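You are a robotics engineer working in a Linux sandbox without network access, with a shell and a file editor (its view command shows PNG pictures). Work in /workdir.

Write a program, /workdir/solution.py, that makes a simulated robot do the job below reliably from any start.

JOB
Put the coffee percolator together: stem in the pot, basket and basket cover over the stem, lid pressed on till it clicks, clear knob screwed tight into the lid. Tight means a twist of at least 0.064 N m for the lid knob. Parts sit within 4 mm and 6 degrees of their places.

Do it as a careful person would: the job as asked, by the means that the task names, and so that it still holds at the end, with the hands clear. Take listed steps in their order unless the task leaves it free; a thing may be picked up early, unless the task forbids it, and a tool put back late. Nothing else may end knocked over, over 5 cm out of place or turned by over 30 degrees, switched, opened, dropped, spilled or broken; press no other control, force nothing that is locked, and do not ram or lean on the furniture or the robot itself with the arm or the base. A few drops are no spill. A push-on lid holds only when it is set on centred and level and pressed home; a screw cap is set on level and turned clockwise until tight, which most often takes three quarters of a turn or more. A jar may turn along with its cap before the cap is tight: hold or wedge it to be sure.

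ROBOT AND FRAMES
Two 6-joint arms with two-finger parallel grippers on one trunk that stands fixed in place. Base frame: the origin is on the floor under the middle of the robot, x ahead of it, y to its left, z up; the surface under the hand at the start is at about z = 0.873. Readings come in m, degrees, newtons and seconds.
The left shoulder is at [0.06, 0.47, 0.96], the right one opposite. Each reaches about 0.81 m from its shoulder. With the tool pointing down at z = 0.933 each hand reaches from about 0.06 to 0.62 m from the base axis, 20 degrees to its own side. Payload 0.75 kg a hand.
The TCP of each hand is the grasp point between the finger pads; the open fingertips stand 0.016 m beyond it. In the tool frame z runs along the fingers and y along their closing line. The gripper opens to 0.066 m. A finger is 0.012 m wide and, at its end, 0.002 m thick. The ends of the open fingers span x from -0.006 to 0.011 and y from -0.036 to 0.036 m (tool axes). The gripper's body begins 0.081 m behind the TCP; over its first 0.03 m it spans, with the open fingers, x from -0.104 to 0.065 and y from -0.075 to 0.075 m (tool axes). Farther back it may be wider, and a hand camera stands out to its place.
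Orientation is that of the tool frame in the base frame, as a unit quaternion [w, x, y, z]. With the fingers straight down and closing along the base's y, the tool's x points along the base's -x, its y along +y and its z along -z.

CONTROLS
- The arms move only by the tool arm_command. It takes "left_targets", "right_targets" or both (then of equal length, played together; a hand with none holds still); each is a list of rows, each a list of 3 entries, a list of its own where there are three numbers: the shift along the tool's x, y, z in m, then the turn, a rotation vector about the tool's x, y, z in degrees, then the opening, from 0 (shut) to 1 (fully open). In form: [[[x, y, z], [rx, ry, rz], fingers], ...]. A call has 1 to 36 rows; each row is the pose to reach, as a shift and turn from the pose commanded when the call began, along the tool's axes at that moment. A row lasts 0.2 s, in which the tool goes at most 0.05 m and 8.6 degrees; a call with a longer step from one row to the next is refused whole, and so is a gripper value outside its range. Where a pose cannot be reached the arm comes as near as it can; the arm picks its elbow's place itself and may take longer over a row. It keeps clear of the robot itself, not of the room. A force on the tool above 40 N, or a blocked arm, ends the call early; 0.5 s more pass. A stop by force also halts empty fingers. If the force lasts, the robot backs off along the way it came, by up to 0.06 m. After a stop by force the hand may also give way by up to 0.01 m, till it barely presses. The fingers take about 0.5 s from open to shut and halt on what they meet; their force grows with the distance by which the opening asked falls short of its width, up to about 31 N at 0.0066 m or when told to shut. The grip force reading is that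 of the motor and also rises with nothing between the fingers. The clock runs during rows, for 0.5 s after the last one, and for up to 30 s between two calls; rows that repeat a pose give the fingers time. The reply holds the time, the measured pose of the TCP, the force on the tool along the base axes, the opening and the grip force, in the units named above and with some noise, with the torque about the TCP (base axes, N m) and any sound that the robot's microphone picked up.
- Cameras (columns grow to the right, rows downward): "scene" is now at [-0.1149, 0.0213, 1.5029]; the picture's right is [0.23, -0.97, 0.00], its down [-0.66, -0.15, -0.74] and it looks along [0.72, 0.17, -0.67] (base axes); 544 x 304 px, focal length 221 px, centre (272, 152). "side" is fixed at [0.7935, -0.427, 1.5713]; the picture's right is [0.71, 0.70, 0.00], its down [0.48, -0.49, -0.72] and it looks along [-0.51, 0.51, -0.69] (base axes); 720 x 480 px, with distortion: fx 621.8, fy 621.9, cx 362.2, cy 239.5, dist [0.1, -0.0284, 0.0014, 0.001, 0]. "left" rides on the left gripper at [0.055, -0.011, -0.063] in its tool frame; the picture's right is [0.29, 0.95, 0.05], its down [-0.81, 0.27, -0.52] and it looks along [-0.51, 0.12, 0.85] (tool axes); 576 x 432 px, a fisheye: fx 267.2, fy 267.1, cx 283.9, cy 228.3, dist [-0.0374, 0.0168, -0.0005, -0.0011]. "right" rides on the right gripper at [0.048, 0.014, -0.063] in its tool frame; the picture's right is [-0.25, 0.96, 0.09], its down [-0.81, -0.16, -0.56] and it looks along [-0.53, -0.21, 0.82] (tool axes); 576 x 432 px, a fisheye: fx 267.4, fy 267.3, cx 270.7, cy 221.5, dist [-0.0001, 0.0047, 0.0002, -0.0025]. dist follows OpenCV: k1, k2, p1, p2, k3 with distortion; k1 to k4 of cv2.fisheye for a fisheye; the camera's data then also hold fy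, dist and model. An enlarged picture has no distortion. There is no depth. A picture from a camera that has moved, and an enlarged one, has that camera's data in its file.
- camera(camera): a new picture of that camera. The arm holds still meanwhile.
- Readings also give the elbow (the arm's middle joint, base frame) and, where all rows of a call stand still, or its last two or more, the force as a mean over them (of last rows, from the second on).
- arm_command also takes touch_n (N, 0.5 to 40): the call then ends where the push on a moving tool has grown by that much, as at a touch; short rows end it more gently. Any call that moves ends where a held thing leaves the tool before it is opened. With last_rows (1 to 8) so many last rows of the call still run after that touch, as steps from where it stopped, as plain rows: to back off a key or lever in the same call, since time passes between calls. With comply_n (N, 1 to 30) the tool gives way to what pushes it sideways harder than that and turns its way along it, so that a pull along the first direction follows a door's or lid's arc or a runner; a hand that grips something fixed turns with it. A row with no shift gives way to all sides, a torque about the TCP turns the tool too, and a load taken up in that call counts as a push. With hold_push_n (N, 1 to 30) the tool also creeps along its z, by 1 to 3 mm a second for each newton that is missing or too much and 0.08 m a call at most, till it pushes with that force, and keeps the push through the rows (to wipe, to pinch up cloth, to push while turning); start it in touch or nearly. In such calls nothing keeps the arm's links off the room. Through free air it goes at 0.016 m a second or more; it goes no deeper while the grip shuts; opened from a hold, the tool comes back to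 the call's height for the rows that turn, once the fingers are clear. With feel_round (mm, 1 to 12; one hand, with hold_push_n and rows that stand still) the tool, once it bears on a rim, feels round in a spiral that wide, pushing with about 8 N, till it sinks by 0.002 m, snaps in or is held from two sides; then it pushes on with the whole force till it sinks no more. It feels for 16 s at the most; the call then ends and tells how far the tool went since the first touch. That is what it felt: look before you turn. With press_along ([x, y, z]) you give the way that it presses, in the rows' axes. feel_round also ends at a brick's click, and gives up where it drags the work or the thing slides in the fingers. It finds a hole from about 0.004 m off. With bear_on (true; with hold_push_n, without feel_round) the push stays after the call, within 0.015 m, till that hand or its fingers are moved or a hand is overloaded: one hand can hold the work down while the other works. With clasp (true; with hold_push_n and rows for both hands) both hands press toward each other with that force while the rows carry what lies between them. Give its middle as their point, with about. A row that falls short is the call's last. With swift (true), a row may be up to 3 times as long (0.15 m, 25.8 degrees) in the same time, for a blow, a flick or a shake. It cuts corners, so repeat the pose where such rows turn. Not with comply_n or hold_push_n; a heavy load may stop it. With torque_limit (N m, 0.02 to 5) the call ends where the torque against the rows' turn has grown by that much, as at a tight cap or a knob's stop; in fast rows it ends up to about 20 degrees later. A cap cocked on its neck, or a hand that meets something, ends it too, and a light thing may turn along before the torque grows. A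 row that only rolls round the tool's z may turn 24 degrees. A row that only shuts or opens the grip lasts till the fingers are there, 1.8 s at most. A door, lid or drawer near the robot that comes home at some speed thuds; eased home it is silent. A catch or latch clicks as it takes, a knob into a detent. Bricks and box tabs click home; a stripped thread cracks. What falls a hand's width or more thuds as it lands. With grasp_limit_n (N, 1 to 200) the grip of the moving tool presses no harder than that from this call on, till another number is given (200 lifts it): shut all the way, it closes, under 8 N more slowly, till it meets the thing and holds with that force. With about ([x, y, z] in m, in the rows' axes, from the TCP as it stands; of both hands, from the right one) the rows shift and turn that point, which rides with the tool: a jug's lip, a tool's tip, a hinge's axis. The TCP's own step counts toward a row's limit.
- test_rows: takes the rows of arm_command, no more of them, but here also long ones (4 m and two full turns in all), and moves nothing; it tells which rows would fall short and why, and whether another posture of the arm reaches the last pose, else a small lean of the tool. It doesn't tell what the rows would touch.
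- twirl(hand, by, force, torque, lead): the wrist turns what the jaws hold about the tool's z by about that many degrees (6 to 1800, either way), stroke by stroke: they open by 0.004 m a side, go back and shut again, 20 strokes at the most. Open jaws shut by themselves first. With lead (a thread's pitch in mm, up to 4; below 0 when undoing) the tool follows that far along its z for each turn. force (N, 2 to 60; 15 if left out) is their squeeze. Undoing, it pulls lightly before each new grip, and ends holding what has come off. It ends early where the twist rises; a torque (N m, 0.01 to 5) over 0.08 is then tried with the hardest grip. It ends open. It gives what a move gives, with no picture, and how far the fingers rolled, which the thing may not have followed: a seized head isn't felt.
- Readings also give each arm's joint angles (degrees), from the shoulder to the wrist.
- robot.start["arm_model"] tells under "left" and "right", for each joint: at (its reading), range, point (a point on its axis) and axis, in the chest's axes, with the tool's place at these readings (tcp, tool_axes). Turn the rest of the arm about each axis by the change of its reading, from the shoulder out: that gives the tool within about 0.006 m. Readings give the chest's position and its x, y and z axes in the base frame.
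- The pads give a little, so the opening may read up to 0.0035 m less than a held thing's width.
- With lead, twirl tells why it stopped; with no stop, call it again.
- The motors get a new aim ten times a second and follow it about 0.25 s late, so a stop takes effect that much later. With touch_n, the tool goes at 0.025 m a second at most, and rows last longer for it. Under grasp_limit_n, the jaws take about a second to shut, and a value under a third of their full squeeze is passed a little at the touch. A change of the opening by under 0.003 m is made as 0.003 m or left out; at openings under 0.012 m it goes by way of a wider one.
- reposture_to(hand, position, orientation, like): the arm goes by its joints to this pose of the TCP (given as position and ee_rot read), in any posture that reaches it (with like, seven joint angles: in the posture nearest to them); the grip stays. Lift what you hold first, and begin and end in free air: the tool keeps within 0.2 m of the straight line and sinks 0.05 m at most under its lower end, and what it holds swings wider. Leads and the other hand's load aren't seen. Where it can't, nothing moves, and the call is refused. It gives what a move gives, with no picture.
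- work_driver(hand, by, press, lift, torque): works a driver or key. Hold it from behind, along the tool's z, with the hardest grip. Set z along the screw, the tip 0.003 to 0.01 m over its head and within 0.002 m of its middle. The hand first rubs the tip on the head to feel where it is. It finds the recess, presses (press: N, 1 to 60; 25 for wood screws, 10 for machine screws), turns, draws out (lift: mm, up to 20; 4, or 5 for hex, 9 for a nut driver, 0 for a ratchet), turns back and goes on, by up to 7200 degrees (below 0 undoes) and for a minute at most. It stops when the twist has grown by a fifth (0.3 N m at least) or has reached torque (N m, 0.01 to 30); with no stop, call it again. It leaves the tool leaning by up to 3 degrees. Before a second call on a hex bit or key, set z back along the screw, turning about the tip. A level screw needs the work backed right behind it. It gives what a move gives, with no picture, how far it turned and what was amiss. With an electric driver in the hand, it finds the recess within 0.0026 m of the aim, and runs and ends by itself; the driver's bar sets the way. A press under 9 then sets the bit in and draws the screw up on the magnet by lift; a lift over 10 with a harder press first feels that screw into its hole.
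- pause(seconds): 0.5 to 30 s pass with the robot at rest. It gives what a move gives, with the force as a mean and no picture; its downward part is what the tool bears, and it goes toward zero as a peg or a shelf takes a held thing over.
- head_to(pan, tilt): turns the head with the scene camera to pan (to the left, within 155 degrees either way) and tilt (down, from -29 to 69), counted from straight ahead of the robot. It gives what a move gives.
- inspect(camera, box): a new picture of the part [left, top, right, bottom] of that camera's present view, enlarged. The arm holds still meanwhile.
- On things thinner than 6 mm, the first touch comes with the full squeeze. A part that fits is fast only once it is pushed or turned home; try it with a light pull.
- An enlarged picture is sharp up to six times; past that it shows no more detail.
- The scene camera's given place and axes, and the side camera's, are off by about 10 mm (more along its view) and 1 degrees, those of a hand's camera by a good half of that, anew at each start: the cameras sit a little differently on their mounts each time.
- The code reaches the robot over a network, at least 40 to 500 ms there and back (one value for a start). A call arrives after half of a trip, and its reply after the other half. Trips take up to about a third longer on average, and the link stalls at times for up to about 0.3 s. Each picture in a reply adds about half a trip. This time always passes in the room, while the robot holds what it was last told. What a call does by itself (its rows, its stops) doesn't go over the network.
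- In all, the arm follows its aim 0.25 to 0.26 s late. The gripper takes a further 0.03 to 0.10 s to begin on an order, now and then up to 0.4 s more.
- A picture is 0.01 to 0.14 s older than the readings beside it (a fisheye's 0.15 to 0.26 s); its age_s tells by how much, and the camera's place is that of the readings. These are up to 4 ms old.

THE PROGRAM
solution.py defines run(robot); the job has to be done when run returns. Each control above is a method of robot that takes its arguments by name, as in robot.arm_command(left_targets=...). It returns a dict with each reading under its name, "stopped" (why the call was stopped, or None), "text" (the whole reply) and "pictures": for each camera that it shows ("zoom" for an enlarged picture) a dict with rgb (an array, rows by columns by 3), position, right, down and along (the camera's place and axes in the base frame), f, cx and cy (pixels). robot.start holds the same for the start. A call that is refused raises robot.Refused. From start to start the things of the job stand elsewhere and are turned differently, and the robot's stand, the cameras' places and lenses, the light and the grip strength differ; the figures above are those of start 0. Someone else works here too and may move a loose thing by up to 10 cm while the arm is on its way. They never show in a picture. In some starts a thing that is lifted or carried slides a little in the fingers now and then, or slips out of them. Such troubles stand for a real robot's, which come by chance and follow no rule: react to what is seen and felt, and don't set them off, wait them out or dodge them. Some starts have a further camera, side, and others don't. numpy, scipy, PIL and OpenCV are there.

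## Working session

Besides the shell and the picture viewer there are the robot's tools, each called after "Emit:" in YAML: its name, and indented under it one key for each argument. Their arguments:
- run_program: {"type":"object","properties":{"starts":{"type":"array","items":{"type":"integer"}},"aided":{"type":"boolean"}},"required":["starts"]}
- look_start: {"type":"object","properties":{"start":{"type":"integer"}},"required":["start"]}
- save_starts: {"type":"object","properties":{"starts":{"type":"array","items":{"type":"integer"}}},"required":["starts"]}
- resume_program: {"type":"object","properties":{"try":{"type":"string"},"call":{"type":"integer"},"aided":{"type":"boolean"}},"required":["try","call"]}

Start 0 reads:
time: 0.0
left_position: [0.2982, 0.1919, 1.1329]
left_ee_rot: [-0.006, 0.0, 1.0, 0.008]
left_contact_force: [-0.5, 0.2, -0.3]
left_wrist_torque: [-0.03, -0.02, -0.02]
left_finger_gap: 0.066
left_gripper_force: 0.0
left_joint angles: [49.4, 4.0, 0.0, 71.0, 0.0, 106.2, 49.3]
left_elbow: [0.112, 0.409, 1.2551]
right_position: [0.2753, -0.0872, 1.1321]
right_ee_rot: [-0.006, -0.003, 1.0, -0.01]
right_contact_force: [0.5, 1.6, -0.2]
right_wrist_torque: [-0.04, 0.02, -0.03]
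right_finger_gap: 0.066
right_gripper_force: 0.1
right_joint angles: [60.6, 21.9, 0.0, 45.4, 0.1, 114.0, 60.3]
right_elbow: [0.1419, -0.3239, 1.2161]
chest position: [0.0, -0.0, 0.96]
chest axes: [[1.0, 0.0, 0.0], [0.0, 1.0, 0.0], [0.0, 0.0, 1.0]]
head pan, tilt: [13.0, 42.3]
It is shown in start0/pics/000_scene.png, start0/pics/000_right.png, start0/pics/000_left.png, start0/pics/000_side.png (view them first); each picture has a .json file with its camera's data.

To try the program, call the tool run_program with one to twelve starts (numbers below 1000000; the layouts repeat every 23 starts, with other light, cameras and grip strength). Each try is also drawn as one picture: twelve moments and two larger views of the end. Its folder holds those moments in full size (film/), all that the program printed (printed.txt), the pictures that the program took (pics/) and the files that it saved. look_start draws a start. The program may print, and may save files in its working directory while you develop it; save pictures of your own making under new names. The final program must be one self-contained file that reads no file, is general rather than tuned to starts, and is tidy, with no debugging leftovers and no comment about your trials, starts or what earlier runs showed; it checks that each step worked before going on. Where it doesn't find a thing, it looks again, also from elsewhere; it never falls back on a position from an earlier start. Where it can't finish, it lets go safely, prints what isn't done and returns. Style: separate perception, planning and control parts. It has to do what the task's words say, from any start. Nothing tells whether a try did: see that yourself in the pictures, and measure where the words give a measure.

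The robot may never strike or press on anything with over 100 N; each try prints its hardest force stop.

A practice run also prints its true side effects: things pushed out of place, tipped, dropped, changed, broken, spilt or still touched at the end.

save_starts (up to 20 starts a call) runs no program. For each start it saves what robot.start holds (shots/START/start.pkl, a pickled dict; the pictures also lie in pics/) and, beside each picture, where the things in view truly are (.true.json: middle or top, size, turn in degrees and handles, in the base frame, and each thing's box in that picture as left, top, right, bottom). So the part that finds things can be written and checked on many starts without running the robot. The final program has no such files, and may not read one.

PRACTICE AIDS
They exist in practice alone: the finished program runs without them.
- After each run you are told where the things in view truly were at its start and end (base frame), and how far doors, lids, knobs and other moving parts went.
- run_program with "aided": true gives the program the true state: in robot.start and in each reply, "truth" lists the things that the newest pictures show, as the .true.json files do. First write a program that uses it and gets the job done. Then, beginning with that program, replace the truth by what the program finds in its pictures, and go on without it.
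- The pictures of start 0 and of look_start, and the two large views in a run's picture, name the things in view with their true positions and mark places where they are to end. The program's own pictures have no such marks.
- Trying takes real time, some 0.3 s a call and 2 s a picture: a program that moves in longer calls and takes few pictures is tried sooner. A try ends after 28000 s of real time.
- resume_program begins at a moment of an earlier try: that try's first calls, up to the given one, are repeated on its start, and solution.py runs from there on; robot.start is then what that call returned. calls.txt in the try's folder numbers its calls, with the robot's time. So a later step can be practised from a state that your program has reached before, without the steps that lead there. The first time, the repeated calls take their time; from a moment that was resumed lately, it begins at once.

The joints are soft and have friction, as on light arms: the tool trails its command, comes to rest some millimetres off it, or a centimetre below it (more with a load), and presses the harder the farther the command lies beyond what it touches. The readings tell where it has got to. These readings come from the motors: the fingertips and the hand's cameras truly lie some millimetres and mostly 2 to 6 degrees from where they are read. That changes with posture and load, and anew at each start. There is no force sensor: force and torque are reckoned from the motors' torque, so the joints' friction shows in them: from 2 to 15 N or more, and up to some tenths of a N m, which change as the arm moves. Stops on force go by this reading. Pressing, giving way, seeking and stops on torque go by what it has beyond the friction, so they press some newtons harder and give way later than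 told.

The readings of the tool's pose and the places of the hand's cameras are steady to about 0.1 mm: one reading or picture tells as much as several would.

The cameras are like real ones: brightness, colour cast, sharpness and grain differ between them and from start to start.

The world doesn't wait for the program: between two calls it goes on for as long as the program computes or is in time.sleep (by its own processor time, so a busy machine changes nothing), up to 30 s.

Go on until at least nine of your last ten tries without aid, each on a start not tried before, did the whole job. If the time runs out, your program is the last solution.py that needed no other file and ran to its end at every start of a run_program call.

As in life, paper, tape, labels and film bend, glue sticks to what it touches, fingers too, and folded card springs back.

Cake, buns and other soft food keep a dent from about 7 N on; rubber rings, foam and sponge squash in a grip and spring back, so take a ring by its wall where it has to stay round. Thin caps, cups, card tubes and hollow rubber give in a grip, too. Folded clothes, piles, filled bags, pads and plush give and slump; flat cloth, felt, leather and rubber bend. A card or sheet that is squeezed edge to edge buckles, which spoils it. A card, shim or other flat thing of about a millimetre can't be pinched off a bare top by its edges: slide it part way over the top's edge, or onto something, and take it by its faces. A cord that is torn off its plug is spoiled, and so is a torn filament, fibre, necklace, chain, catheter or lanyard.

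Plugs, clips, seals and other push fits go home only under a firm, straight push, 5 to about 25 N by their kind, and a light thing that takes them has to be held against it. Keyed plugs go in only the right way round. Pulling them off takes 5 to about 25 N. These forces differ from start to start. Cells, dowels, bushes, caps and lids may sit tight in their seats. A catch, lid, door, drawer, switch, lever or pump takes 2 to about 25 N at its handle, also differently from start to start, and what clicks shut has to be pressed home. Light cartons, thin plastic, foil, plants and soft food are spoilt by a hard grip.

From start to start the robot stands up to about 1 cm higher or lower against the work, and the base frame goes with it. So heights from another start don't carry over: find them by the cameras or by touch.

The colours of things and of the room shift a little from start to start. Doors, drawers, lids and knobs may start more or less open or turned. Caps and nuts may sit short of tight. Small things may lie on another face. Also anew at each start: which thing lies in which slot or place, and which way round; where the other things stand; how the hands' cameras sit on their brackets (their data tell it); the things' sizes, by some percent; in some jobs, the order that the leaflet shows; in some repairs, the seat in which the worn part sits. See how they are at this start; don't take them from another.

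```bash
cd /workdir; ls -laR . | head -50; for f in start0/pics/*.json; do echo $f; cat $f; echo; done; nproc; free -g; python3 -V; pip list 2>/dev/null
```

```text
.:
total 16
drwxr-xr-x  4 agent agent 4096 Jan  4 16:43 .
drwxr-xr-x 22 root  root  4096 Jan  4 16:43 ..
drwxr-xr-x  2 agent agent 4096 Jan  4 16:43 pics
drwxr-xr-x  3 agent agent 4096 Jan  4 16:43 start0

./pics:
total 8
drwxr-xr-x 2 agent agent 4096 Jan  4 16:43 .
drwxr-xr-x 4 agent agent 4096 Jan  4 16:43 ..

./start0:
total 12
drwxr-xr-x 3 agent agent 4096 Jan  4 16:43 .
drwxr-xr-x 4 agent agent 4096 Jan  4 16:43 ..
drwxr-xr-x 2 agent agent 4096 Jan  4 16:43 pics

./start0/pics:
total 1416
drwxr-xr-x 2 agent agent   4096 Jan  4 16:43 .
drwxr-xr-x 3 agent agent   4096 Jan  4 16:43 ..
-rw-r--r-- 1 agent agent    277 Jan  1  1970 000_left.json
-rw-r--r-- 1 agent agent 353167 Jan  1  1970 000_left.png
-rw-r--r-- 1 agent agent    276 Jan  1  1970 000_right.json
-rw-r--r-- 1 agent agent 330697 Jan  1  1970 000_right.png
-rw-r--r-- 1 agent agent    199 Jan  1  1970 000_scene.json
-rw-r--r-- 1 agent agent 260390 Jan  1  1970 000_scene.png
-rw-r--r-- 1 agent agent    270 Jan  1  1970 000_side.json
-rw-r--r-- 1 agent agent 474840 Jan  1  1970 000_side.png
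start0/pics/000_left.json
{"position": [0.2435, 0.1802, 1.1961], "right": [-0.2959, 0.9548, -0.0268], "down": [0.8131, 0.2665, 0.5175], "along": [0.5013, 0.1314, -0.8553], "f": 267.2, "cx": 283.9, "cy": 228.3, "fy": 267.1, "dist": [-0.0374, 0.0168, -0.0005, -0.0011], "model": "fisheye", "age_s": 0.247}
start0/pics/000_right.json
{"position": [0.2279, -0.0721, 1.1941], "right": [0.2404, 0.9642, -0.1116], "down": [0.8219, -0.141, 0.552], "along": [0.5165, -0.2245, -0.8263], "f": 267.4, "cx": 270.7, "cy": 221.5, "fy": 267.3, "dist": [-0.0001, 0.0047, 0.0002, -0.0025], "model": "fisheye", "age_s": 0.213}
start0/pics/000_scene.json
{"position": [-0.1149, 0.0213, 1.5029], "right": [0.2251, -0.9743, 0.0], "down": [-0.6553, -0.1514, -0.7401], "along": [0.7211, 0.1666, -0.6725], "f": 220.6, "cx": 272.0, "cy": 152.0, "age_s": 0.086}
start0/pics/000_side.json
{"position": [0.7935, -0.427, 1.5713], "right": [0.7131, 0.7011, 0.0], "down": [0.485, -0.4933, -0.7221], "along": [-0.5062, 0.5149, -0.6918], "f": 621.8, "cx": 362.2, "cy": 239.5, "fy": 621.9, "dist": [0.1, -0.0284, 0.0014, 0.001, 0], "model": "radial", "age_s": 0.095}
2
               total        used        free      shared  buff/cache   available
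Mem:               3           0           3           0           0           3
Swap:              0           0           0
Python 3.13.15
```

View /workdir/start0/pics/000_scene.png

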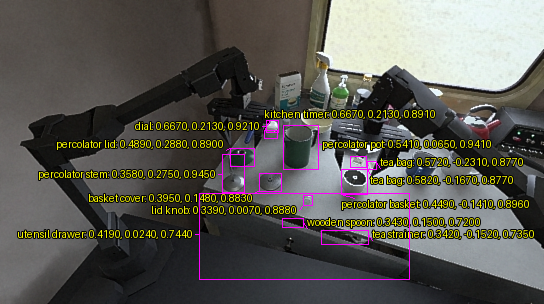

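View /workdir/start0/pics/000_right.png

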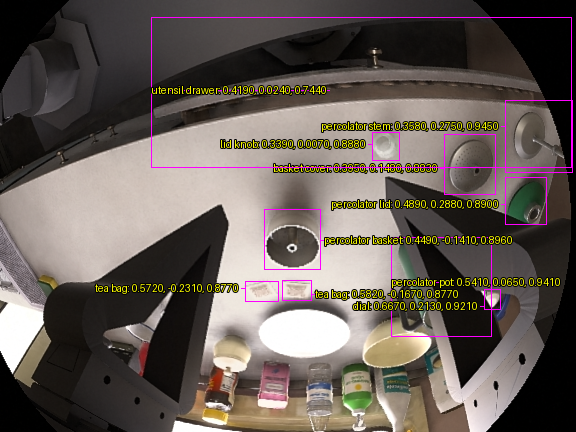

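View /workdir/start0/pics/000_left.png

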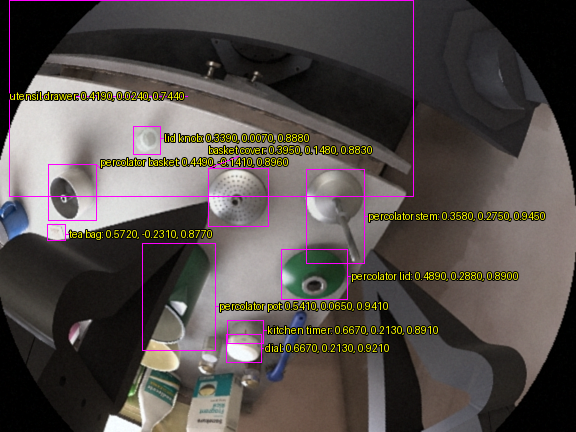

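View /workdir/start0/pics/000_side.png

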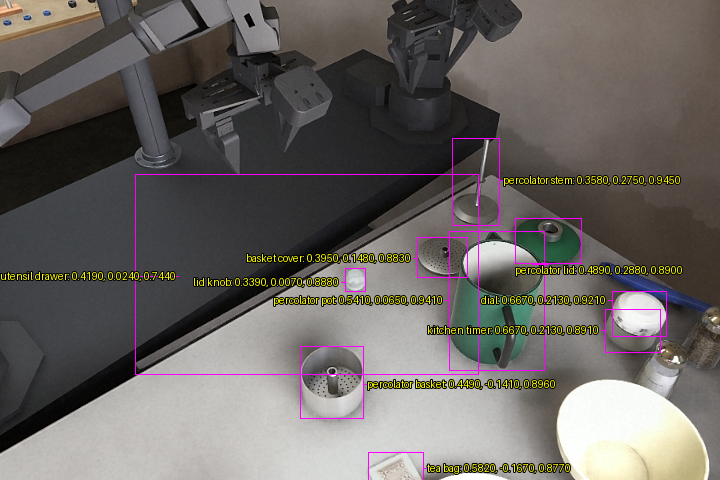

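Emit:
save_starts:
  starts: [0,1,2,3,4,5,6,7,8,9,10,11,12,13,14,15,16,17,18,19]

```text
shots/0: start.pkl, pics/000_scene.true.json, pics/000_right.true.json, pics/000_left.true.json, pics/000_side.true.json
shots/1: start.pkl, pics/000_scene.true.json, pics/000_right.true.json, pics/000_left.true.json, pics/000_side.true.json
shots/2: start.pkl, pics/000_scene.true.json, pics/000_right.true.json, pics/000_left.true.json, pics/000_side.true.json
shots/3: start.pkl, pics/000_scene.true.json, pics/000_right.true.json, pics/000_left.true.json, pics/000_side.true.json
shots/4: start.pkl, pics/000_scene.true.json, pics/000_right.true.json, pics/000_left.true.json, pics/000_side.true.json
shots/5: start.pkl, pics/000_scene.true.json, pics/000_right.true.json, pics/000_left.true.json, pics/000_side.true.json
shots/6: start.pkl, pics/000_scene.true.json, pics/000_right.true.json, pics/000_left.true.json, pics/000_side.true.json
shots/7: start.pkl, pics/000_scene.true.json, pics/000_right.true.json, pics/000_left.true.json, pics/000_side.true.json
shots/8: start.pkl, pics/000_scene.true.json, pics/000_right.true.json, pics/000_left.true.json, pics/000_side.true.json
shots/9: start.pkl, pics/000_scene.true.json, pics/000_right.true.json, pics/000_left.true.json, pics/000_side.true.json
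shots/10: start.pkl, pics/000_scene.true.json, pics/000_right.true.json, pics/000_left.true.json, pics/000_side.true.json
shots/11: start.pkl, pics/000_scene.true.json, pics/000_right.true.json, pics/000_left.true.json, pics/000_side.true.json
shots/12: start.pkl, pics/000_scene.true.json, pics/000_right.true.json, pics/000_left.true.json, pics/000_side.true.json
shots/13: start.pkl, pics/000_scene.true.json, pics/000_right.true.json, pics/000_left.true.json, pics/000_side.true.json
shots/14: start.pkl, pics/000_scene.true.json, pics/000_right.true.json, pics/000_left.true.json, pics/000_side.true.json
shots/15: start.pkl, pics/000_scene.true.json, pics/000_right.true.json, pics/000_left.true.json, pics/000_side.true.json
shots/16: start.pkl, pics/000_scene.true.json, pics/000_right.true.json, pics/000_left.true.json, pics/000_side.true.json
shots/17: start.pkl, pics/000_scene.true.json, pics/000_right.true.json, pics/000_left.true.json, pics/000_side.true.json
shots/18: start.pkl, pics/000_scene.true.json, pics/000_right.true.json, pics/000_left.true.json, pics/000_side.true.json
shots/19: start.pkl, pics/000_scene.true.json, pics/000_right.true.json, pics/000_left.true.json, pics/000_side.true.json
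```

```bash
cd /workdir; python3 -c "
import numpy, scipy, cv2, PIL; print(numpy.__version__, scipy.__version__, cv2.__version__, PIL.__version__)"; python3 - <<E
import pkgutil
print([m.name for m in pkgutil.iter_modules() if 'site-packages' in str(m.module_finder.path) or 'dist-packages' in str(m.module_finder.path)])
E
which gcc g++ cc clang; lscpu | head -30; df -h .
```

```text
2.3.5 1.16.1 4.12.0 12.3.0
['OpenGL', 'PIL', 'absl', 'etils', 'fsspec', 'glfw', 'importlib_resources', 'mujoco', 'numpy', 'scipy', 'typing_extensions', 'zipp']
Filesystem      Size  Used Avail Use% Mounted on
/dev/vda        252G  1.4G   80G   2% /which: no gcc in (/usr/local/sbin:/usr/local/bin:/usr/sbin:/usr/bin:/sbin:/bin)
which: no g++ in (/usr/local/sbin:/usr/local/bin:/usr/sbin:/usr/bin:/sbin:/bin)
which: no cc in (/usr/local/sbin:/usr/local/bin:/usr/sbin:/usr/bin:/sbin:/bin)
which: no clang in (/usr/local/sbin:/usr/local/bin:/usr/sbin:/usr/bin:/sbin:/bin)
bash: lscpu: command not found
```

Emit:
save_starts:
  starts: [20,21,22,23,24,25,46,47]

```text
shots/20: start.pkl, pics/000_scene.true.json, pics/000_right.true.json, pics/000_left.true.json, pics/000_side.true.json
shots/21: start.pkl, pics/000_scene.true.json, pics/000_right.true.json, pics/000_left.true.json, pics/000_side.true.json
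shots/22: start.pkl, pics/000_scene.true.json, pics/000_right.true.json, pics/000_left.true.json, pics/000_side.true.json
shots/23: start.pkl, pics/000_scene.true.json, pics/000_right.true.json, pics/000_left.true.json, pics/000_side.true.json
shots/24: start.pkl, pics/000_scene.true.json, pics/000_right.true.json, pics/000_left.true.json, pics/000_side.true.json
shots/25: start.pkl, pics/000_scene.true.json, pics/000_right.true.json, pics/000_left.true.json, pics/000_side.true.json
shots/46: start.pkl, pics/000_scene.true.json, pics/000_right.true.json, pics/000_left.true.json, pics/000_side.true.json
shots/47: start.pkl, pics/000_scene.true.json, pics/000_right.true.json, pics/000_left.true.json, pics/000_side.true.json
```

```bash
cd /workdir; ls shots/0 shots/0/pics; cat shots/0/pics/000_side.true.json; python3 - <<E
import pickle, numpy as np
d=pickle.load(open('shots/0/start.pkl','rb'))
for k,v in d.items():
    if k=='pictures':
        for c,p in v.items(): print(c,{a:(b if a!='rgb' else b.shape) for a,b in p.items()})
    else: print(repr(k),v)
E
```

```text
shots/0:
pics
start.pkl

shots/0/pics:
000_left.json
000_left.png
000_left.true.json
000_right.json
000_right.png
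000_right.true.json
000_scene.json
000_scene.png
000_scene.true.json
000_side.json
000_side.png
000_side.true.json
{"time_s": 0.0, "things": [{"name": "percolator pot", "centre": [0.541, 0.065, 0.941], "size": [0.165, 0.104, 0.135], "yaw": -45.0, "tilt": 0, "foot_top_z": [0.873, 1.009], "handles": [[0.594, 0.013, 0.955]], "box": [449, 231, 544, 370]}, {"name": "percolator stem", "centre": [0.358, 0.275, 0.945], "size": [0.079, 0.079, 0.143], "yaw": -163.0, "tilt": 0, "foot_top_z": [0.873, 1.016], "box": [452, 138, 499, 225]}, {"name": "percolator basket", "centre": [0.449, -0.141, 0.896], "size": [0.077, 0.077, 0.044], "yaw": 26.0, "tilt": 0, "foot_top_z": [0.873, 0.918], "box": [300, 346, 363, 418]}, {"name": "basket cover", "centre": [0.395, 0.148, 0.883], "size": [0.084, 0.084, 0.019], "yaw": -98.0, "tilt": 0, "foot_top_z": [0.873, 0.893], "box": [417, 237, 467, 277]}, {"name": "percolator lid", "centre": [0.489, 0.288, 0.89], "size": [0.1, 0.1, 0.033], "yaw": -48.0, "tilt": 0, "foot_top_z": [0.873, 0.906], "box": [515, 218, 581, 263]}, {"name": "lid knob", "centre": [0.339, 0.007, 0.888], "size": [0.031, 0.031, 0.029], "yaw": 55.0, "tilt": 0, "foot_top_z": [0.873, 0.902], "box": [345, 268, 365, 291]}, {"name": "tea bag", "centre": [0.582, -0.167, 0.877], "corners": [[0.601, -0.153, 0.876], [0.574, -0.145, 0.876], [0.563, -0.18, 0.876], [0.59, -0.189, 0.877]], "top_z": 0.88, "box": [368, 452, 423, 483]}, {"name": "tea strainer", "centre": [0.342, -0.152, 0.735], "size": [0.176, 0.062, 0.045], "yaw": -86.0, "tilt": 0, "foot_top_z": [0.712, 0.757], "handles": [[0.339, -0.114, 0.726]]}, {"name": "tea bag", "centre": [0.572, -0.231, 0.877], "corners": [[0.589, -0.247, 0.877], [0.583, -0.21, 0.876], [0.556, -0.215, 0.876], [0.561, -0.251, 0.876]], "top_z": 0.88}, {"name":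 "wooden spoon", "centre": [0.343, 0.15, 0.72], "size": [0.291, 0.047, 0.015], "yaw": -94.0, "tilt": 0, "foot_top_z": [0.712, 0.727], "handles": [[0.347, 0.207, 0.719]]}, {"name": "dial", "centre": [0.667, 0.213, 0.921], "moves": "turns", "axis": [0.0, 0.0, -1.0], "pivot": [0.667, 0.213, 0.913], "now": 0.0, "shut_open": [0.0, 355.0], "box": [612, 291, 666, 336]}, {"name": "utensil drawer", "centre": [0.419, 0.024, 0.744], "handles": [[0.222, 0.044, 0.773]], "moves": "slides", "axis": [-0.99, 0.1, 0.0], "now": 0.0425, "shut_open": [0.0, 0.36], "box": [135, 174, 478, 374]}, {"name": "kitchen timer", "centre": [0.667, 0.213, 0.891], "size": [0.062, 0.062, 0.034], "yaw": -82.0, "tilt": 0, "foot_top_z": [0.873, 0.908], "box": [605, 309, 660, 352]}]}'stopped' None
'text' time: 0.0
left_position: [0.2982, 0.1919, 1.1329]
left_ee_rot: [-0.006, 0.0, 1.0, 0.008]
left_contact_force: [-0.5, 0.2, -0.3]
left_wrist_torque: [-0.03, -0.02, -0.02]
left_finger_gap: 0.066
left_gripper_force: 0.0
left_joint angles: [49.4, 4.0, 0.0, 71.0, 0.0, 106.2, 49.3]
left_elbow: [0.112, 0.409, 1.2551]
right_position: [0.2753, -0.0872, 1.1321]
right_ee_rot: [-0.006, -0.003, 1.0, -0.01]
right_contact_force: [0.5, 1.6, -0.2]
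right_wrist_torque: [-0.04, 0.02, -0.03]
right_finger_gap: 0.066
right_gripper_force: 0.1
right_joint angles: [60.6, 21.9, 0.0, 45.4, 0.1, 114.0, 60.3]
right_elbow: [0.1419, -0.3239, 1.2161]
chest position: [0.0, -0.0, 0.96]
chest axes: [[1.0, 0.0, 0.0], [0.0, 1.0, 0.0], [0.0, 0.0, 1.0]]
head pan, tilt: [13.0, 42.3]
'time' 0.0
'left_position' [0.2982, 0.1919, 1.1329]
'left_ee_rot' [-0.006, 0.0, 1.0, 0.008]
'left_contact_force' [-0.5, 0.2, -0.3]
'left_wrist_torque' [-0.03, -0.02, -0.02]
'left_finger_gap' 0.066
'left_gripper_force' 0.0
'left_joint angles' [49.4, 4.0, 0.0, 71.0, 0.0, 106.2, 49.3]
'left_elbow' [0.112, 0.409, 1.2551]
'right_position' [0.2753, -0.0872, 1.1321]
'right_ee_rot' [-0.006, -0.003, 1.0, -0.01]
'right_contact_force' [0.5, 1.6, -0.2]
'right_wrist_torque' [-0.04, 0.02, -0.03]
'right_finger_gap' 0.066
'right_gripper_force' 0.1
'right_joint angles' [60.6, 21.9, 0.0, 45.4, 0.1, 114.0, 60.3]
'right_elbow' [0.1419, -0.3239, 1.2161]
'chest position' [0.0, -0.0, 0.96]
'chest axes' [[1.0, 0.0, 0.0], [0.0, 1.0, 0.0], [0.0, 0.0, 1.0]]
'head pan, tilt' [13.0, 42.3]
scene {'position': array([-0.1149,  0.0213,  1.5029]), 'right': array([ 0.2251, -0.9743,  0.    ]), 'down': array([-0.6553, -0.1514, -0.7401]), 'along': array([ 0.7211,  0.1666, -0.6725]), 'f': 220.6, 'cx': 272.0, 'cy': 152.0, 'age_s': 0.086, 'rgb': (304, 544, 3)}
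right {'position': array([ 0.2279, -0.0721,  1.1941]), 'right': array([ 0.2404,  0.9642, -0.1116]), 'down': array([ 0.8219, -0.141 ,  0.552 ]), 'along': array([ 0.5165, -0.2245, -0.8263]), 'f': 267.4, 'cx': 270.7, 'cy': 221.5, 'fy': 267.3, 'dist': array([-0.0001,  0.0047,  0.0002, -0.0025]), 'model': 'fisheye', 'age_s': 0.213, 'rgb': (432, 576, 3)}
left {'position': array([0.2435, 0.1802, 1.1961]), 'right': array([-0.2959,  0.9548, -0.0268]), 'down': array([0.8131, 0.2665, 0.5175]), 'along': array([ 0.5013,  0.1314, -0.8553]), 'f': 267.2, 'cx': 283.9, 'cy': 228.3, 'fy': 267.1, 'dist': array([-0.0374,  0.0168, -0.0005, -0.0011]), 'model': 'fisheye', 'age_s': 0.247, 'rgb': (432, 576, 3)}
side {'position': array([ 0.7935, -0.427 ,  1.5713]), 'right': array([0.7131, 0.7011, 0.    ]), 'down': array([ 0.485 , -0.4933, -0.7221]), 'along': array([-0.5062,  0.5149, -0.6918]), 'f': 621.8, 'cx': 362.2, 'cy': 239.5, 'fy': 621.9, 'dist': array([ 0.1   , -0.0284,  0.0014,  0.001 ,  0.    ]), 'model': 'radial', 'age_s': 0.095, 'rgb': (480, 720, 3)}
'arm_model' {'left': {'at': [49.4, 4.02, 0.0, 70.98, -0.04, 106.15, 49.31], 'range': [[-175.0, 175.0], [-104.0, 70.0], [0.0, 0.0], [2.0, 178.0], [-175.0, 175.0], [-105.0, 126.0], [-175.0, 175.0]], 'point': [[0.06, 0.47, -0.048], [0.06, 0.47, 0.0], [0.06, 0.47, 0.0], [0.1123, 0.4089, 0.2951], [0.2381, 0.2622, 0.3468], [0.3009, 0.1889, 0.3727], [0.2996, 0.1905, 0.268]], 'axis': [[0.0, 0.0, -1.0], [0.7593, 0.6507, 0.0], [0.0, 0.0, 0.0], [0.7593, 0.6507, 0.0], [-0.6286, 0.7335, -0.2588], [0.7592, 0.6509, 0.0007], [0.0126, -0.0158, 0.9998]], 'slides': [False, False, False, False, False, False, False], 'tcp': [0.2985, 0.192, 0.173], 'tool_axes': [[-0.9999, 0.0006, 0.0119], [0.0008, 0.9999, 0.0158], [-0.0118, 0.0158, -0.9998]]}, 'right': {'at': [60.6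, 21.9, 0.0, 45.43, 0.08, 113.97, 60.27], 'range': [[-175.0, 175.0], [-104.0, 70.0], [0.0, 0.0], [2.0, 178.0], [-175.0, 175.0], [-105.0, 126.0], [-175.0, 175.0]], 'point': [[0.06, -0.47, -0.0481], [0.06, -0.47, 0.0], [0.06, -0.47, 0.0], [0.1421, -0.3244, 0.2561], [0.2327, -0.1636, 0.3332], [0.278, -0.0832, 0.3717], [0.2767, -0.0852, 0.267]], 'axis': [[0.0, 0.0, 1.0], [-0.8712, 0.4909, 0.0], [0.0, 0.0, 0.0], [-0.8712, 0.4909, 0.0], [0.453, 0.8039, 0.3853], [-0.8715, 0.4905, 0.0013], [-0.0122, -0.0192, -0.9997]], 'slides': [False, False, False, False, False, False, False], 'tcp': [0.2756, -0.087, 0.172], 'tool_axes': [[-0.9999, -0.0054, 0.0115], [-0.0056, 0.9998, -0.0191], [-0.0114, -0.0192, -0.9998]]}}
```

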